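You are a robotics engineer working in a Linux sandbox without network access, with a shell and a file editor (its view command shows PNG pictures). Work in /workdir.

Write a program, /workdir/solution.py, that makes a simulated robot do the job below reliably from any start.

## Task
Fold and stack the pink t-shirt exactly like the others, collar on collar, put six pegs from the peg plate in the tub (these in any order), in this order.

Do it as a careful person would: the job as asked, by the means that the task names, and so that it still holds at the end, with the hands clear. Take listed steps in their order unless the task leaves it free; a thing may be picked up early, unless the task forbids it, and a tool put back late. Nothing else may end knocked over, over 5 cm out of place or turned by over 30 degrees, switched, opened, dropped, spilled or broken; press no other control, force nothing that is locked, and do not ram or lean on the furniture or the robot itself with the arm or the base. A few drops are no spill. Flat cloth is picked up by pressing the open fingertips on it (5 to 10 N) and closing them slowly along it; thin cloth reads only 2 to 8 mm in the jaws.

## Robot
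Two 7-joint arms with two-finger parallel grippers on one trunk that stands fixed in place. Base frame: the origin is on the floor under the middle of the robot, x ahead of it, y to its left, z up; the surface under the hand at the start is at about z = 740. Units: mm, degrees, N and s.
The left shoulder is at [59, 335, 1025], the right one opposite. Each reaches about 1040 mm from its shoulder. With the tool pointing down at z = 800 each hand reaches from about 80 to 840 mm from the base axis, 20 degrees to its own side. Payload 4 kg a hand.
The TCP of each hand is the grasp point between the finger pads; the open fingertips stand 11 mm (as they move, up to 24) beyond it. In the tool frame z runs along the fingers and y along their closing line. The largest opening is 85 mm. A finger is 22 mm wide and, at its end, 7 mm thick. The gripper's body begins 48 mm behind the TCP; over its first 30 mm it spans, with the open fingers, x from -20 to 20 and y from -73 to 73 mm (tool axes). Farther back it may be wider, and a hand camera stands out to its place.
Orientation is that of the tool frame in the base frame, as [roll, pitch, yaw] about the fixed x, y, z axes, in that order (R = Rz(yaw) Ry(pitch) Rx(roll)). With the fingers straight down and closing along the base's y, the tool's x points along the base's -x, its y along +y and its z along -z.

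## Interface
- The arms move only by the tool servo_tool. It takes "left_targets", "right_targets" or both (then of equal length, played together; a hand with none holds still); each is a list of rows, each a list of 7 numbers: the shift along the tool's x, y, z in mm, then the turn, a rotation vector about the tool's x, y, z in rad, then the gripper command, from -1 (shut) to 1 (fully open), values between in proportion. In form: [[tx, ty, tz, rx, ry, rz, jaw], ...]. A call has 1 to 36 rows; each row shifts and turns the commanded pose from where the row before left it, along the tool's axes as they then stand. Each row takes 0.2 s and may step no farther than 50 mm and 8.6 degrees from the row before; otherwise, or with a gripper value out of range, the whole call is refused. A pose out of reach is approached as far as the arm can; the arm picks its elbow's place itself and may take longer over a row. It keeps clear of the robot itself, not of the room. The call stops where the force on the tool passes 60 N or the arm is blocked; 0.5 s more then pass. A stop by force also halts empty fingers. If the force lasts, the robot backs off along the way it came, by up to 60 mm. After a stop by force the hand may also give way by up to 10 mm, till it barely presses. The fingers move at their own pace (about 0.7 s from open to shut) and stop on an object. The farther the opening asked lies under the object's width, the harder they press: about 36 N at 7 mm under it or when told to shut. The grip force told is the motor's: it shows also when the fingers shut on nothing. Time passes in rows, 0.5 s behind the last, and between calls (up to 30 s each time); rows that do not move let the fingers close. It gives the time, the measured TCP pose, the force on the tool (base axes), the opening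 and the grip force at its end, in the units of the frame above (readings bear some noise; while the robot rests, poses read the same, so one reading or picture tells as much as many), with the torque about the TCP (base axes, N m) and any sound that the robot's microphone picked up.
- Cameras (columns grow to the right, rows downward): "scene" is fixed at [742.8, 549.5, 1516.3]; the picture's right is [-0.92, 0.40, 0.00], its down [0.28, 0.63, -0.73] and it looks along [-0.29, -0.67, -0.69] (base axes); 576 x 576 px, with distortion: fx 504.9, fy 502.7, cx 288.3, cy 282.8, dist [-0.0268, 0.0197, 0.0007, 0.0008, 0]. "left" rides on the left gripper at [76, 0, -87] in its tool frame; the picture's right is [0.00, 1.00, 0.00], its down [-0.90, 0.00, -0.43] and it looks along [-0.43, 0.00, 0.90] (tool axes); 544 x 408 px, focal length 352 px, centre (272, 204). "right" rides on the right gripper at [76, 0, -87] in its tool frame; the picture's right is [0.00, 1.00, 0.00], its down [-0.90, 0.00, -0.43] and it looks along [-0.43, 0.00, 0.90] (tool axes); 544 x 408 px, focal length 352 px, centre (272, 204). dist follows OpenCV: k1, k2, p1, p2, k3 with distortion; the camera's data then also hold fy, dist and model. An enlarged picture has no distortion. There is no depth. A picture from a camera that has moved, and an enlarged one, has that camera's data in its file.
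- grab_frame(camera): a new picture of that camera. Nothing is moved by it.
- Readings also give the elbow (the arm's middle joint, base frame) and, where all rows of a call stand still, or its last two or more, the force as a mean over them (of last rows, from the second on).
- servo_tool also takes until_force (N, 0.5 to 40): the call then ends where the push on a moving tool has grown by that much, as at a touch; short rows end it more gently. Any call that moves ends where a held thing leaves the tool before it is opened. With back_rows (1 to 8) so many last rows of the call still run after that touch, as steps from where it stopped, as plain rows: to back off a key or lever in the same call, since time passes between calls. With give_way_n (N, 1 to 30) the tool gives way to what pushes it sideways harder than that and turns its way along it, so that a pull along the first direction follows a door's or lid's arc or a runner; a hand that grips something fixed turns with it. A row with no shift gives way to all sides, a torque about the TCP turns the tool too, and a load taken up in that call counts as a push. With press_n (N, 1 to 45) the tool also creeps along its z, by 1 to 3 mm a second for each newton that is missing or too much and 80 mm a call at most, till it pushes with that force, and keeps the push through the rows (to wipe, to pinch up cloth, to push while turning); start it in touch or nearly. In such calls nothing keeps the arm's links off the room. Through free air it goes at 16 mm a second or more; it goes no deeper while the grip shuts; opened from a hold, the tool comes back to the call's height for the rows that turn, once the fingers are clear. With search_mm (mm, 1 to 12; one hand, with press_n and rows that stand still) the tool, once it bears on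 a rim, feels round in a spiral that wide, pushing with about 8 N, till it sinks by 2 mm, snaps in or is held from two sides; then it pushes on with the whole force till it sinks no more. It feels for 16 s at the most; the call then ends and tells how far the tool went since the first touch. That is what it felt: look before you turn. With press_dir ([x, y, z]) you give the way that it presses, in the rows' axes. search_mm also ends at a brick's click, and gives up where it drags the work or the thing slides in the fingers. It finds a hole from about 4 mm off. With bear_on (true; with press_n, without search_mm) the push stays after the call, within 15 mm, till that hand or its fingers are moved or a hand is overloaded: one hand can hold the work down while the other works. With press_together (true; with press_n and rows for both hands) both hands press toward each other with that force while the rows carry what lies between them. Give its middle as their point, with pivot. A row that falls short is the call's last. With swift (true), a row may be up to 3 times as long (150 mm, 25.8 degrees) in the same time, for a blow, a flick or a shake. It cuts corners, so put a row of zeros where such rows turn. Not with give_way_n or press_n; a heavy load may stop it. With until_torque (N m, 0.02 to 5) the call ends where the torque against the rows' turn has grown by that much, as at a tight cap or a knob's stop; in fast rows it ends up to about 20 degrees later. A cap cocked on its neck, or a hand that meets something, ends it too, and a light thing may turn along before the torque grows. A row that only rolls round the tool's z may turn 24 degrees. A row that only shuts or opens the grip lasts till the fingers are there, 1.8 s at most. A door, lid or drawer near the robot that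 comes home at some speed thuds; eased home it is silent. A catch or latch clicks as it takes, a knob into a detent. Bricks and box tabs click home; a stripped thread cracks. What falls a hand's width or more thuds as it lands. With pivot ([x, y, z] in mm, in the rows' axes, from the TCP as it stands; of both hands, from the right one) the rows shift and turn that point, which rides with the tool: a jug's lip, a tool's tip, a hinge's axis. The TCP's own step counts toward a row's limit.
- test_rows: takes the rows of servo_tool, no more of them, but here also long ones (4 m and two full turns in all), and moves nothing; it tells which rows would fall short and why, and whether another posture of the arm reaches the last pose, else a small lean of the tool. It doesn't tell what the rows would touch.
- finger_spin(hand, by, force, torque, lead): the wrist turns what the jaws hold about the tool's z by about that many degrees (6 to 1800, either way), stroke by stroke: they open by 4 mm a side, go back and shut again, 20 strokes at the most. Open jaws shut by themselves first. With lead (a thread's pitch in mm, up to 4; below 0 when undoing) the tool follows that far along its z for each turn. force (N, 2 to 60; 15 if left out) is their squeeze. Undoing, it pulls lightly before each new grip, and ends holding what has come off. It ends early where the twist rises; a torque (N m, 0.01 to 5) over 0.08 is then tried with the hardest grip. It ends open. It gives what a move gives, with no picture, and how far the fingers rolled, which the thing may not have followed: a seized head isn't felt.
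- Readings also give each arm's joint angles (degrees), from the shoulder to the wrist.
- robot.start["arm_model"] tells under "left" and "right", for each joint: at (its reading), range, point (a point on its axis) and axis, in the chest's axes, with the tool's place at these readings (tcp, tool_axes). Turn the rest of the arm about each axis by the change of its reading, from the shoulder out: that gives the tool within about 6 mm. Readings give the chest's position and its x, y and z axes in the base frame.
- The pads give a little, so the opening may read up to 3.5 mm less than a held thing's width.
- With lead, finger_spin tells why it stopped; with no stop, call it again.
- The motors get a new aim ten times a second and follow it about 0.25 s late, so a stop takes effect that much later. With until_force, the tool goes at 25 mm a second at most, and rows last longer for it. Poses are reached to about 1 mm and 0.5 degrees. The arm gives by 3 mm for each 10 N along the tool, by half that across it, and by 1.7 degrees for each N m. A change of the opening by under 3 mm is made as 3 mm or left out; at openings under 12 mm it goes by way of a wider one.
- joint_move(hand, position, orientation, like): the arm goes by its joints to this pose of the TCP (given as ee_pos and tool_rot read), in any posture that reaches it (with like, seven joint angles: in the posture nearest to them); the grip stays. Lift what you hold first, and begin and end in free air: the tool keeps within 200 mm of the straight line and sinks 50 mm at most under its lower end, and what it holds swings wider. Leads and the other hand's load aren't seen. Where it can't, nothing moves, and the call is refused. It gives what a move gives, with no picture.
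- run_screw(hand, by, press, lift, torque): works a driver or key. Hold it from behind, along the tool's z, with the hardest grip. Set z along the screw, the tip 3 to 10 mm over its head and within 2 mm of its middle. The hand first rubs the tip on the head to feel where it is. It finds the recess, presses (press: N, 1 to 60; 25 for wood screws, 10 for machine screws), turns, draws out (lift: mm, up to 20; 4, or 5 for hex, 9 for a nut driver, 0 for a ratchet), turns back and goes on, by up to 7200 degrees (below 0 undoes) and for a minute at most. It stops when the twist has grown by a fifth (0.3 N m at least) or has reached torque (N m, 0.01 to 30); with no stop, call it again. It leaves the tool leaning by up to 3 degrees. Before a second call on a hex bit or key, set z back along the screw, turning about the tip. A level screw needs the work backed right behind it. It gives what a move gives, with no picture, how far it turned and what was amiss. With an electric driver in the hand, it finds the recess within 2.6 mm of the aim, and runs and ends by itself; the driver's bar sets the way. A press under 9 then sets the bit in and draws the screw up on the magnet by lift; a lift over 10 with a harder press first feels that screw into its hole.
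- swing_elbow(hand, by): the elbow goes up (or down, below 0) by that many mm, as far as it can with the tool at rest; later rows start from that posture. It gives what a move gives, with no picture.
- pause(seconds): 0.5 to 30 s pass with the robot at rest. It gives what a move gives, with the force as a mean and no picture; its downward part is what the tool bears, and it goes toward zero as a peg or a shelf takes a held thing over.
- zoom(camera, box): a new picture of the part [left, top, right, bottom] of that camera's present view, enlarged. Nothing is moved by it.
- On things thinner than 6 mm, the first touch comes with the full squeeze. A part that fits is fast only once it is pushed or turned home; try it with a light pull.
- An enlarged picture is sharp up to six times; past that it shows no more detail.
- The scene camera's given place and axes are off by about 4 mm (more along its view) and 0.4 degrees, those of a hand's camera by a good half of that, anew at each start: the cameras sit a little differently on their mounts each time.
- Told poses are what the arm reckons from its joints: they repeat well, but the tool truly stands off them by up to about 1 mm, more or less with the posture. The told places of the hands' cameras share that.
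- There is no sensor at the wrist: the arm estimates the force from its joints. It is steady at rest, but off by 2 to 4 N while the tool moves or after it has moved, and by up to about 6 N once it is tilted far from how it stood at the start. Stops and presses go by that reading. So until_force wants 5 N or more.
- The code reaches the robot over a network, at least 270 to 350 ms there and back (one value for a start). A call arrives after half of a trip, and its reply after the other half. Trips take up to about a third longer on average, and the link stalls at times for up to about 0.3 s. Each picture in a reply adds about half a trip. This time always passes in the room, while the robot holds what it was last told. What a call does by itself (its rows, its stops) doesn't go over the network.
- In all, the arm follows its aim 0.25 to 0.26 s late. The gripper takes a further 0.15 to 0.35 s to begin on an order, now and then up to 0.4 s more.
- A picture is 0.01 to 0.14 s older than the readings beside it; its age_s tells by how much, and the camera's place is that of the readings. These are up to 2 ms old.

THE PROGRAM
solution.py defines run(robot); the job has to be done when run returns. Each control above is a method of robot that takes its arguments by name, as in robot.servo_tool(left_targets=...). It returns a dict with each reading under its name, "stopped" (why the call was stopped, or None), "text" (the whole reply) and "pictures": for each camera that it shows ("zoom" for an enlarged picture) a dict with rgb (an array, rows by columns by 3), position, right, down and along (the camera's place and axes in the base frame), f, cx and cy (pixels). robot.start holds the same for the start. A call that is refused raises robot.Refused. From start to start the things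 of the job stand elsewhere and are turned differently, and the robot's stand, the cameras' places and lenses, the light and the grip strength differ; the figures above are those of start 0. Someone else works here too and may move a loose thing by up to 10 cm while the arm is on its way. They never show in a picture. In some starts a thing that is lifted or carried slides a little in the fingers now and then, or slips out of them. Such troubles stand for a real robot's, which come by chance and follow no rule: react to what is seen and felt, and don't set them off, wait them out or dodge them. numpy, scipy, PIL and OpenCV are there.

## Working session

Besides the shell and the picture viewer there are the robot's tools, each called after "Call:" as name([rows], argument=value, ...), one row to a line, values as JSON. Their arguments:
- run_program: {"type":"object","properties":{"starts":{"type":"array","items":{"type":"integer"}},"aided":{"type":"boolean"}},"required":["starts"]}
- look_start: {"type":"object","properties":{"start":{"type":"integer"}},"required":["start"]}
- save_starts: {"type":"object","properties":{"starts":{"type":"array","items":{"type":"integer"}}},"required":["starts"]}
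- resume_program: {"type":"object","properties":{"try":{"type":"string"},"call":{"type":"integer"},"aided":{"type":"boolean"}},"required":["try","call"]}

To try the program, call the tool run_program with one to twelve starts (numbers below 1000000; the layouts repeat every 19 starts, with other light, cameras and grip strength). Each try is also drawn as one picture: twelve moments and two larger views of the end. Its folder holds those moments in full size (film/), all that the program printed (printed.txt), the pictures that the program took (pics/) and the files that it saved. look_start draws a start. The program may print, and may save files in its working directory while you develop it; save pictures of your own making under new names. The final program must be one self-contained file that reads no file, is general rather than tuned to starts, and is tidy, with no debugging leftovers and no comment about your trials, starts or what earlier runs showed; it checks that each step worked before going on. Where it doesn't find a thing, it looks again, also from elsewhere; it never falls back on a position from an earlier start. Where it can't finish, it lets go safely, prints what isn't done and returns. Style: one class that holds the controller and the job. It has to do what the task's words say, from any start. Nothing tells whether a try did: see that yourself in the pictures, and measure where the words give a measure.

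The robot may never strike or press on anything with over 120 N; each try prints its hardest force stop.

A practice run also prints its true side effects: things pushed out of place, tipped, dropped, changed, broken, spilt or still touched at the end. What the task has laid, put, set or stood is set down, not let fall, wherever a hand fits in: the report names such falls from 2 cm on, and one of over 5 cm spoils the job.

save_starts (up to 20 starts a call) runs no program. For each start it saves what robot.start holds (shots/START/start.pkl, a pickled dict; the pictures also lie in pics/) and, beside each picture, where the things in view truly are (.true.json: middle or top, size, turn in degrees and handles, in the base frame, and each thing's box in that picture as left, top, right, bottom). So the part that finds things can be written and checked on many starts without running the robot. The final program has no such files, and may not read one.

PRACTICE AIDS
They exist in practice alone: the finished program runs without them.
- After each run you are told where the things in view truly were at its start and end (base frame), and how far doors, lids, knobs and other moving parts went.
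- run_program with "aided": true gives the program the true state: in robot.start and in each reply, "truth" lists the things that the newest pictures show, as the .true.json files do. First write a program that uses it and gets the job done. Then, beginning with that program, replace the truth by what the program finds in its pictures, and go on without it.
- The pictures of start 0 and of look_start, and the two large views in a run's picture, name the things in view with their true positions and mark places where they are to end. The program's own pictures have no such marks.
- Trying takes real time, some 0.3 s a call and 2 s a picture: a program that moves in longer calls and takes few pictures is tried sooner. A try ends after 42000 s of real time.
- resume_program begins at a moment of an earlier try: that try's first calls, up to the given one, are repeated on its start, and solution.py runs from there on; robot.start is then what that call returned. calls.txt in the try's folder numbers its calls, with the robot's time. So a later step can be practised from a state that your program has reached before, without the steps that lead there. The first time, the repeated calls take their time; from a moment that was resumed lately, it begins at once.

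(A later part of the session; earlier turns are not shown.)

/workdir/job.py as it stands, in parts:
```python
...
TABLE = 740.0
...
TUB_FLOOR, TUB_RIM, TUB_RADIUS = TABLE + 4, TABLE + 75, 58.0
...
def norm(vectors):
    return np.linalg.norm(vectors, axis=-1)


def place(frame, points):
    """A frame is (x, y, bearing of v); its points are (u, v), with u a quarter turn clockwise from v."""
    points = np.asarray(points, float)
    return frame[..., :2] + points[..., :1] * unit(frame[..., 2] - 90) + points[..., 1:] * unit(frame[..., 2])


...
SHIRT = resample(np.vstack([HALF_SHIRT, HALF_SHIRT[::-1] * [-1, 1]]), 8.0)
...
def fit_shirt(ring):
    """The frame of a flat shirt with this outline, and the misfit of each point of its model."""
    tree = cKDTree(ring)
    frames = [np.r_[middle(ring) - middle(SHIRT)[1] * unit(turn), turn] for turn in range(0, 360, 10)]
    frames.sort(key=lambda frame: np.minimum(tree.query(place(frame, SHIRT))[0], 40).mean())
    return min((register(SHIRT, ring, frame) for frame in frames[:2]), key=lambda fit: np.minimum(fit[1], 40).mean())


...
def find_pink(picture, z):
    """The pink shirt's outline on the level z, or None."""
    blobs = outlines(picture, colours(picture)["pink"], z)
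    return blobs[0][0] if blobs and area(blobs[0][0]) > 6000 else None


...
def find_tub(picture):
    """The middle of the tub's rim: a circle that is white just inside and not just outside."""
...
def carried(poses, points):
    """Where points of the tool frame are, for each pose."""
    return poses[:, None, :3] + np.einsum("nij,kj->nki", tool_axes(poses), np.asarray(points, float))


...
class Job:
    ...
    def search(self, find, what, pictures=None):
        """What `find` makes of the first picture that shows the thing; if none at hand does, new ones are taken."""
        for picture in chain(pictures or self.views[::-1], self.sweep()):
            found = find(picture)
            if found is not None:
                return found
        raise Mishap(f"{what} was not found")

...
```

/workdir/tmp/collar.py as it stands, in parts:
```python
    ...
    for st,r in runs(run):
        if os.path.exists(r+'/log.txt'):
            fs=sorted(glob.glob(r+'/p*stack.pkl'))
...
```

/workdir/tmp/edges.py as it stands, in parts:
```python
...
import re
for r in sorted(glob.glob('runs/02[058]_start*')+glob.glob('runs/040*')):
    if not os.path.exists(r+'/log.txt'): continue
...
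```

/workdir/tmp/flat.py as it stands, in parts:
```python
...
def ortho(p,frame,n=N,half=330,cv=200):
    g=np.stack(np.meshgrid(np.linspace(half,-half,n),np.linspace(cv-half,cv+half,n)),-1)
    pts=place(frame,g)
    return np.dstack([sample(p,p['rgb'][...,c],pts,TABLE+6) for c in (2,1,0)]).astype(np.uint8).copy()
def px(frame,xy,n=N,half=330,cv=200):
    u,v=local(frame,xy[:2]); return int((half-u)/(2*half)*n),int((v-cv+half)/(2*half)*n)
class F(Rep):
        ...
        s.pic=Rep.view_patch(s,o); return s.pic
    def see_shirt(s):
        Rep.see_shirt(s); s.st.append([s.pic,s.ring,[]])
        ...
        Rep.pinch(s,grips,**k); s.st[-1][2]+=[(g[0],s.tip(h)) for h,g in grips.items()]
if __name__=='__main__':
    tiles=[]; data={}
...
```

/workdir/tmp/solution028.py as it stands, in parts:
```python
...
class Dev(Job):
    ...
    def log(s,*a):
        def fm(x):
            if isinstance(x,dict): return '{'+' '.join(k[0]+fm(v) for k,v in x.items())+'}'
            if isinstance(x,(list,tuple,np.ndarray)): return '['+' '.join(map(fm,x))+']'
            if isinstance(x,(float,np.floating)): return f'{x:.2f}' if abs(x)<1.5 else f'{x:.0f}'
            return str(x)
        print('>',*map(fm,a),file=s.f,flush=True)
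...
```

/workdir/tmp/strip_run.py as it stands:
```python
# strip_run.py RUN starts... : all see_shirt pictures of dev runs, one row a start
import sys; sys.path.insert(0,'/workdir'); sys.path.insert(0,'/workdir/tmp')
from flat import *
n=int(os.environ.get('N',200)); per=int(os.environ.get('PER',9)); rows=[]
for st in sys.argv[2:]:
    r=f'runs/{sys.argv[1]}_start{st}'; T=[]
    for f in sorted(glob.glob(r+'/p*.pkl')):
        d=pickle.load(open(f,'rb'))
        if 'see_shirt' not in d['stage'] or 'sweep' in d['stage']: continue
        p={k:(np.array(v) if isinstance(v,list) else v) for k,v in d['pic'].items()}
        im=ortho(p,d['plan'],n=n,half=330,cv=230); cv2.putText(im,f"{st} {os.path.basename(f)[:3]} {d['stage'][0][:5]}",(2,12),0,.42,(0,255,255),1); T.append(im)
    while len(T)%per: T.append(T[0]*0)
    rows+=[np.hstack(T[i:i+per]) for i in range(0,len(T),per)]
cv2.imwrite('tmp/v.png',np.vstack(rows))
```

View /workdir/tmp/v.png

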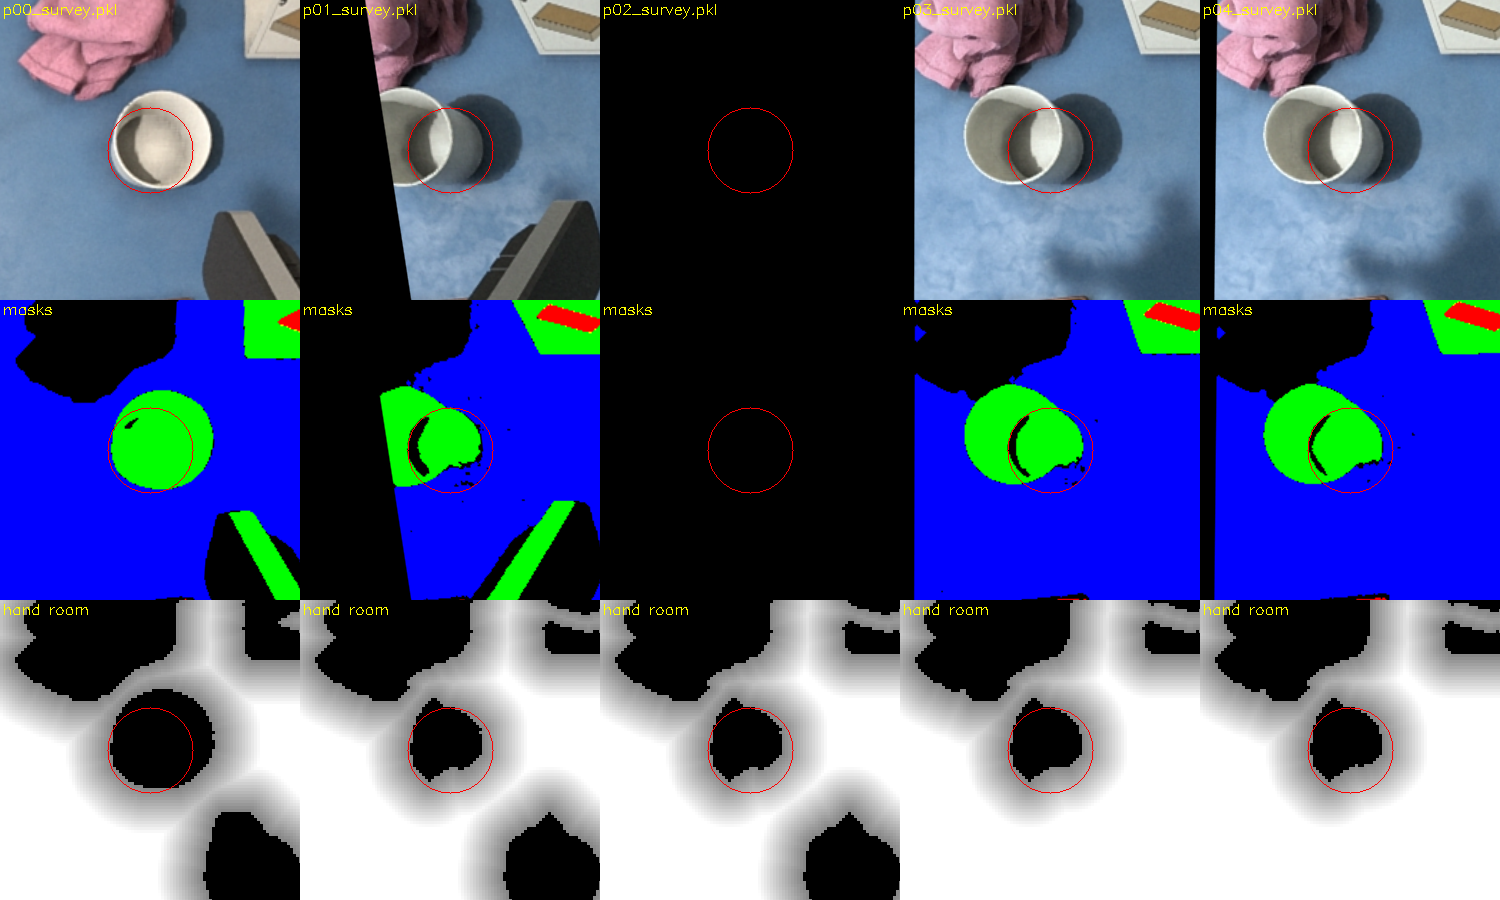

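```bash
cd /workdir; cat > tmp/clear.py <<'EOF'
# clearance of logged pinches from the tub's rim
import sys; sys.path.insert(0,'/workdir'); sys.path.insert(0,'/workdir/tmp')
from flat import *
import re
P=lambda d:{k:(np.array(v) if isinstance(v,list) else v) for k,v in d['pic'].items()}
def hull(opening):
    zs=np.arange(-78,25,4.); w=np.interp(zs,[-78,-48,-22,22],[opening/8+63,opening/8+63,opening/2+30,opening/2+8]); d=np.interp(zs,[-78,-48,-22,22],[20,20,14,11])
    return np.array([(x*b,y*a,z) for z,a,b in zip(zs,w,d) for x in(-1,0,1) for y in np.linspace(-1,1,11)]+[(x,y,-80) for x in(-38,60,100) for y in(-30,0,30)])
def clear(pose,tub):
    p=carried(pose[None],hull(pose[6]))[0]; p=p[p[:,2]<TUB_RIM+3]
    return (norm(p[:,:2]-tub)-TUB_RADIUS).min()
if __name__=='__main__':
  out=[]; Z=[]
  for r in sorted(glob.glob('runs/02[058]_start*')+glob.glob('runs/039_start*')+glob.glob('runs/04*_start*')):
    if not os.path.exists(r+'/log.txt'): continue
    L=open(r+'/log.txt').read().split('\n'); tub=None; tubs=[]
    for i,l in enumerate(L):
        m=re.search(r'PIC (p\S+)',l)
        if m and 'peg' not in l and os.path.exists(f'{r}/{m[1]}.pkl'):
            d=pickle.load(open(f'{r}/{m[1]}.pkl','rb'))
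            if 'see_shirt' in d['stage'] or 'survey' in d['stage']:
                t=find_tub(P(d))
                if 'see_shirt' in d['stage']: tubs.append(t)
                tub=tub if t is None else t
        if l.startswith('> touch') and tub is not None and i+2<len(L):
            for h,az,lx,ly in re.findall(r'([lr])\[(\S+) (\S+) (\S+?)\]',l):
                a=re.search(r'\|%s (\S+) (\S+) (\S+) F (\S+) (\S+) (\S+) o(\S+)'%h,L[i+1]); b=re.search(r'\|%s (\S+) (\S+) (\S+) F (\S+) (\S+) (\S+) o(\S+)'%h,L[i+2])
                if not(a and b) or 'pinch' not in L[i+2] or 'draw_' in L[i+2]: continue
                pose=np.array([float(a[1]),float(a[2]),float(a[3])-85,float(az),float(lx),float(ly),float(a[7])])
                st=re.search(r'se (\S+)',L[i+1])[1]
                out.append((round(clear(pose,tub)),r[5:].replace('start',''),st,h,pose[3:6].round().tolist(),round(float(b[3])-float(a[3])+63),b[6]))
    seen=np.array([t for t in tubs if t is not None])
    if len(seen): Z.append((round(norm(seen[-1]-seen[0])),r[5:],len(seen),len(tubs)))
    else: Z.append((-1,r[5:],0,len(tubs)))
  out.sort(); print(len(out)); [print(o) for o in out[:32]]
  print('held back'); [print(o) for o in sorted(out,key=lambda o:-o[5])[:10]]
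  print('tub moved',sorted(Z)[::-1][:14]); print('unseen',[z for z in Z if z[2]<z[3]])
EOF
python3 tmp/clear.py
```

```text
Traceback (most recent call last):
  File "/workdir/tmp/clear.py", line 31, in <module>
    out.append((round(clear(pose,tub)),r[5:].replace('start',''),st,h,pose[3:6].round().tolist(),round(float(b[3])-float(a[3])+63),b[6]))
                      ~~~~~^^^^^^^^^^
  File "/workdir/tmp/clear.py", line 11, in clear
    return (norm(p[:,:2]-tub)-TUB_RADIUS).min()
           ~~~~~~~~~~~~~~~~~~~~~~~~~~~~~~~~~~^^
ValueError: zero-size array to reduction operation minimum which has no identity
```

```bash
cd /workdir; N=150 PER=13 python3 tmp/strip_run.py 041 401 448 429 402 407; cp tmp/v.png tmp/v1.png; for s in 401 448; do echo == $s; grep -E '^> (untangle|fit|INJ|DONE|spread)|Mishap:|Miss:' runs/041_start$s/log.txt | sed 's/\[\[1 0.20\] \[1 0.20\]\]/SIDE/; s/\[\[0.20 -1\] \[1 0.55\]\]/XL/; s/\[\[1 0.55\] \[0.20 -1\]\]/XR/; s/> fit \[[^]]*\]/\nfit/; s/\(spread [0-9]*\).*/\1/; s/> //' | tr '\n' ' ' | sed 's/  fit/\nfit/g'; echo; done
```

```text
== 401
INJECT right spread 400
fit 108 122 155 hem 32 2 untangle XR [275 25] job.Mishap: a place was out of reach
fit 107 121 156 hem 30 2 untangle XL [270 27] spread 318
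fit 13 8 4 hem 375 19 untangle SIDE [508 139] spread 400
fit 98 104 76 hem 60 3 untangle XL [263 19] spread 313
fit 29 33 71 hem 168 11 untangle SIDE [426 44] spread 392
fit 45 43 6 hem 292 9 spread 274
fit 53 42 119 hem 132 13 untangle SIDE [493 121] spread 400
fit 50 53 160 hem 145 3 untangle XL [375 49] spread 388
fit 30 31 98 hem 280 17 spread 254
fit 85 100 54 hem 294 58 untangle XL [408 26] untangle SIDE [426 26] spread 400
fit 35 33 131 hem 308 6 spread 277
fit 6 3 5 hem 435 66 spread 194
fit 29 22 32 hem 81 11 untangle XL [360 109] spread 400
fit 65 63 183 hem 216 44 untangle XL [403 19] spread 400
fit 59 49 12 hem 180 6 untangle XR [352 90] spread 400
fit 58 56 174 hem 225 14 untangle XR [364 83] spread 392
fit 48 46 163 hem 288 12 spread 276
fit 7 6 1.35 hem 305 50 spread 400
fit 47 52 130 hem 170 5 untangle XR [384 53] spread 400
fit 99 109 88 hem 136 28 untangle XL [311 73] spread 301
fit 36 32 104 hem 248 20 untangle XR [384 32] spread 400
fit 93 107 71 hem 141 34 untangle XL [372 70] spread 308
fit 60 68 47 hem 251 68 untangle XR [414 41] spread 400
fit 69 70 141 hem 189 27 untangle XL [404 48] spread 337 job.Mishap: the shirt would not lie flat job.Mishap: the shirt would not lie flat 
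== 448
INJECT left spread 400
fit 69 77 109 hem 130 12 untangle SIDE [258 107] spread 300
fit 66 73 110 hem 272 23 untangle SIDE [426 77] spread 400
fit 70 89 99 hem 302 43 untangle XL [407 46] spread 391
fit 83 87 167 hem 328 20 spread 284
fit 88 114 43 hem 384 40 untangle XL [403 50] spread 382
fit 94 106 100 hem 358 53 untangle XL [415 33] spread 306
fit 98 114 8 hem 89 3 untangle XL [349 27] spread 400
fit 88 89 202 hem 375 29 untangle XL [392 26] spread 400
fit 100 108 209 hem 294 7 spread 284
fit 92 78 206 hem 246 23 untangle XL [390 53] spread 347
fit 113 142 9 hem 249 35 untangle XL [381 49] spread 334
fit 91 102 11 hem 100 7 untangle XR [360 44] spread 362
fit 33 30 54 hem 267 15 untangle XR [406 68] spread 400
fit 65 65 188 hem 221 11 untangle XR [385 40] spread 400
fit 65 65 13 hem 192 8 untangle XR [384 28] spread 400
fit 82 88 27 hem 122 10 untangle XR [386 49] spread 400
fit 79 51 91 hem 148 12 untangle XR [378 34] spread 400
fit 80 83 25 hem 118 13 untangle XR [371 55] spread 400
fit 68 62 27 hem 143 11 untangle XR [388 31] spread 400
fit 100 121 12 hem 64 7 untangle XR [383 35] spread 365
fit 107 126 46 hem 234 27 untangle XR [361 22] spread 400
fit 90 101 189 hem 284 16 job.Mishap: a place was out of reach
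fit 102 125 34 hem 284 16 untangle XL [395 23] spread 309
fit 23 20 50 hem 334 39 spread 400 job.Mishap: the shirt would not lie flat job.Mishap: the shirt would not lie flat 
```

View /workdir/tmp/v1.png

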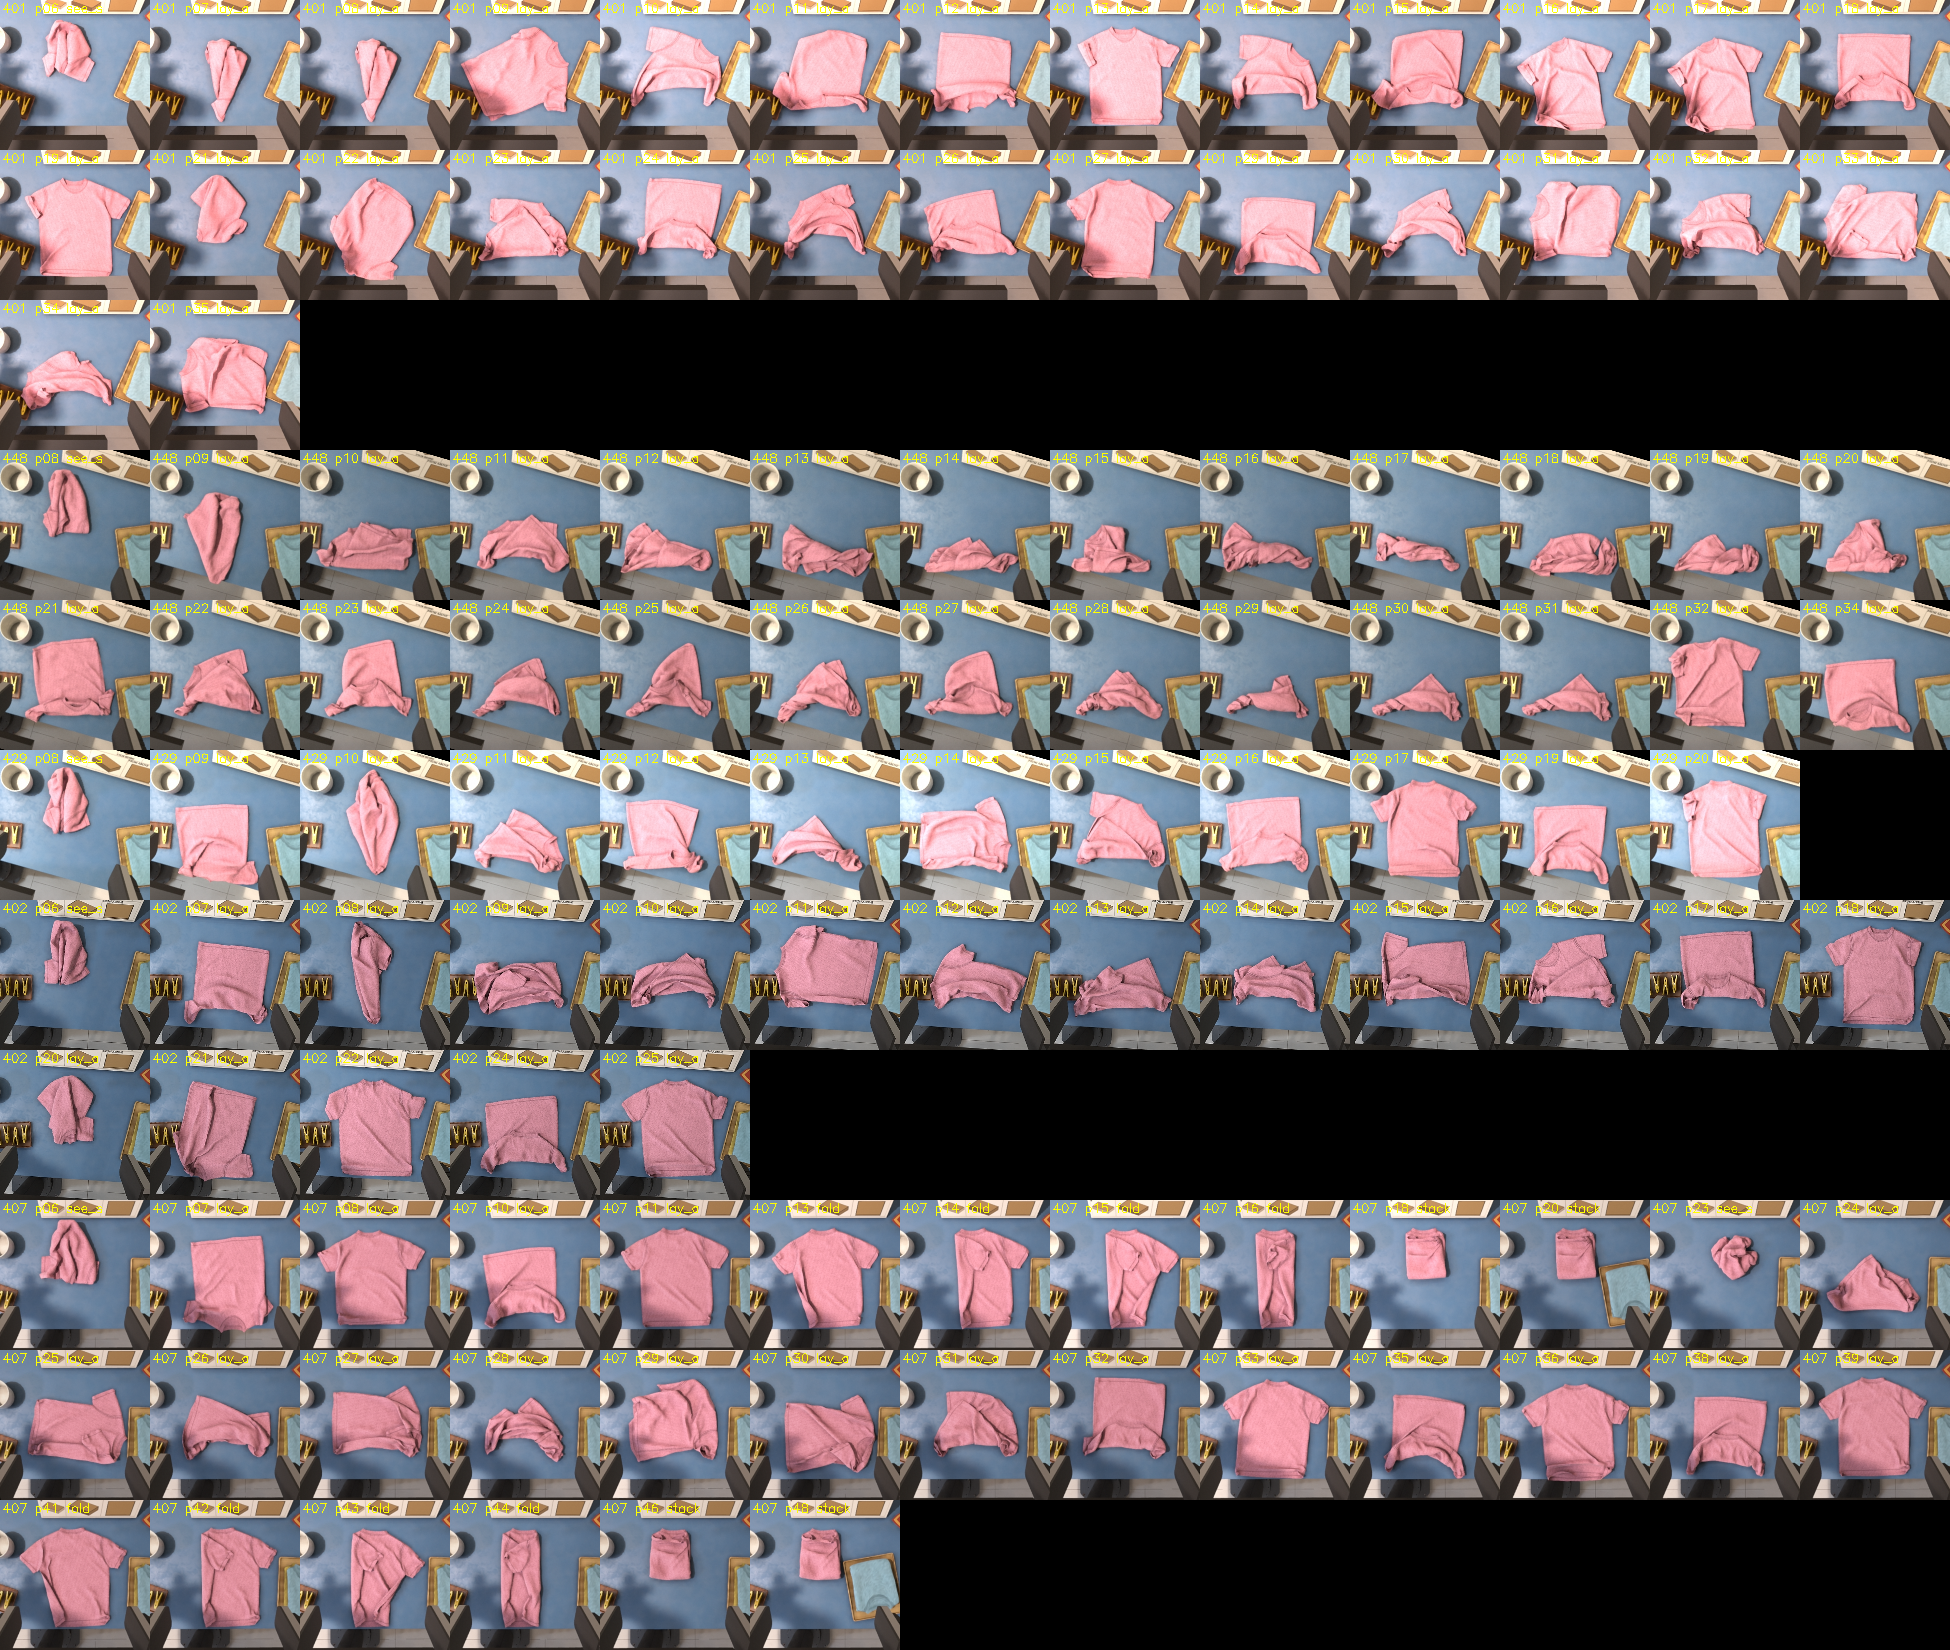

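```bash
cd /workdir; sed -i 's/    return (norm(p\[:,:2\]-tub)-TUB_RADIUS).min()/    return (norm(p[:,:2]-tub)-TUB_RADIUS).min(initial=999)/' tmp/clear.py; python3 tmp/clear.py | cut -c1-900; cat > tmp/ringv.py <<'EOF'
import sys; sys.path.insert(0,'/workdir'); sys.path.insert(0,'/workdir/tmp')
from flat import *
T=[]; n=320
for k in sys.argv[2:]:
    d=pickle.load(open(glob.glob(f'runs/{sys.argv[1]}/p{int(k):02d}_*.pkl')[0],'rb')); p={k:(np.array(v) if isinstance(v,list) else v) for k,v in d['pic'].items()}
    im=ortho(p,d['plan'],n=n,half=330,cv=230); ring=find_pink(p,TABLE+6); fr,m=fit_shirt(ring)
    for x in ring[::3]: cv2.circle(im,px(d['plan'],x,n,330,230),0,(0,0,0),1)
    for x in place(fr,SHIRT): cv2.circle(im,px(d['plan'],x,n,330,230),1,(0,200,0),-1)
    cv2.putText(im,f'p{k} {m.mean():.0f}',(2,14),0,.5,(255,0,0),1); T.append(im)
while len(T)%4: T.append(T[0]*0)
cv2.imwrite('tmp/v.png',np.vstack([np.hstack(T[i:i+4]) for i in range(0,len(T),4)]))
EOF
python3 tmp/ringv.py 041_start401 12 13 16 17 24 26 27 29
```

```text
972
(-13, '039_400', 'bring_out.lay_anew.spread.pinch', 'l', [-21.0, 7.0, -3.0], 1, '0')
(-13, '039_400', 'bring_out.lay_anew.spread.pinch', 'l', [-14.0, 0.0, -0.0], -1, '0')
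(-12, '020_243', 'fold_slee.pinch', 'r', [-6.0, 0.0, -0.0], -1, '-1')
(-7, '041_406', 'fold.fold_slee.pinch', 'r', [5.0, 8.0, 1.0], 6, '6')
(-5, '020_258', 'turn_over.pinch', 'l', [-39.0, 42.0, -34.0], 4, '1')
(-5, '028_315', 'turn_over.pinch', 'l', [-29.0, 31.0, -17.0], -2, '2')
(-4, '025_277', 'turn_over.pinch', 'l', [-49.0, 35.0, -41.0], 1, '1')
(-3, '040_893006', 'lay_anew.turn_over.pinch', 'l', [-17.0, 40.0, -12.0], 0, '0')
(-1, '028_322', 'spread_by.pinch', 'l', [22.0, 0.0, 0.0], 0, '1')
(0, '025_296', 'spread_by.pinch', 'l', [-24.0, 49.0, -22.0], 0, '-1')
(2, '020_239', 'fold_slee.pinch', 'r', [9.0, 0.0, 0.0], 1, '0')
(2, '028_305', 'fold_slee.pinch', 'r', [-8.0, 36.0, -5.0], 1, '-2')
(3, '020_238', 'fold_slee.pinch', 'l', [14.0, 0.0, 0.0], -1, '0')
(4, '041_412', 'fold.fold_slee.pinch', 'r', [-5.0, 30.0, -3.0], 0, '-1')
(5, '040_893006', 'lay_anew.untangle.spread.pinch', 'l', [-53.0, 22.0, -29.0], -1, '0')
(5, '041_411', 'lay_anew.spread.pinch', 'l', [-17.0, 0.0, -0.0], 0, '1')
(5, '041_411', 'lay_anew.spread.pinch', 'l', [-8.0, 0.0, -0.0], 1, '1')
(5, '041_414', 'fold.fold_slee.pinch', 'r', [5.0, 8.0, 1.0], -1, '0')
(6, '020_239', 'turn_over.pinch', 'l', [-29.0, 47.0, -26.0], 2, '-2')
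(6, '028_311', 'fold_slee.pinch', 'r', [-7.0, 42.0, -5.0], 0, '1')
(6, '040_893006', 'lay_anew.turn_over.pinch', 'l', [-27.0, 48.0, -25.0], 1, '-1')
(7, '020_253', 'turn_over.pinch', 'l', [-37.0, 43.0, -32.0], 1, '-1')
(7, '025_277', 'fold_slee.pinch', 'r', [32.0, 7.0, 4.0], 0, '3')
(8, '020_228', 'fold_slee.pinch', 'r', [-6.0, 0.0, -0.0], -1, '0')
(8, '025_272', 'fold_slee.pinch', 'r', [5.0, 0.0, 0.0], 0, '0')
(8, '025_291', 'fold_slee.pinch', 'r', [4.0, 24.0, 2.0], 1, '-2')
(8, '025_291', 'turn_over.pinch', 'l', [-27.0, 43.0, -22.0], 1, '0')
(8, '025_297', 'fold_slee.pinch', 'r', [-4.0, 30.0, -2.0], 0, '-1')
(8, '028_316', 'fold_slee.pinch', 'r', [-7.0, 42.0, -5.0], 0, '0')
(8, '041_429', 'lay_anew.untangle.spread.pinch', 'l', [-57.0, 23.0, -35.0], 0, '2')
(9, '025_272', 'turn_over.pinch', 'l', [-37.0, 34.0, -25.0], 0, '0')
(9, '025_291', 'turn_over.pinch', 'l', [-37.0, 43.0, -32.0], 3, '0')
held back
(999, '041_448', 'lay_anew.turn_over.pinch', 'l', [-29.0, 21.0, -12.0], 62, '1')
(999, '039_401', 'bring_out.lay_anew.spread.pinch', 'l', [-148.0, -0.0, -0.0], 61, '0')
(402, '039_401', 'bring_out.lay_anew.spread.pinch', 'l', [-153.0, -0.0, -0.0], 60, '-1')
(999, '039_401', 'bring_out.lay_anew.spread.pinch', 'l', [-147.0, -0.0, -0.0], 60, '0')
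(999, '039_401', 'bring_out.lay_anew.spread.pinch', 'l', [-144.0, -0.0, -0.0], 60, '-2')
(999, '041_401', 'lay_anew.untangle.spread.pinch', 'l', [-111.0, -0.0, -0.0], 60, '0')
(999, '041_448', 'lay_anew.turn_over.pinch', 'r', [-119.0, -0.0, -0.0], 53, '1')
(292, '039_401', 'bring_out.lay_anew.spread.pinch', 'r', [-81.0, 0.0, -0.0], 42, '1')
(999, '039_401', 'bring_out.lay_anew.spread.pinch', 'r', [-80.0, 0.0, -0.0], 42, '0')
(999, '039_401', 'bring_out.lay_anew.spread.pinch', 'r', [-86.0, 0.0, -0.0], 20, '0')
tub moved [(88, '041_start406', 13, 13), (11, '039_start400', 11, 11), (9, '020_start239', 11, 11), (4, '020_start258', 9, 9), (3, '028_start305', 7, 7), (2, '041_start413', 6, 6), (2, '028_start316', 9, 9), (2, '020_start243', 9, 9), (2, '020_start234', 9, 9), (1, '041_start429', 12, 12), (1, '041_start414', 9, 9), (1, '041_start412', 9, 9), (1, '041_start411', 22, 22), (1, '041_start407', 32, 32)]
unseen [(-1, '020_start233', 0, 9), (-1, '025_start293', 0, 9), (-1, '039_start401', 0, 8), (-1, '039_start404', 0, 11), (1, '039_start429', 10, 14), (-1, '041_start401', 0, 28)]
```

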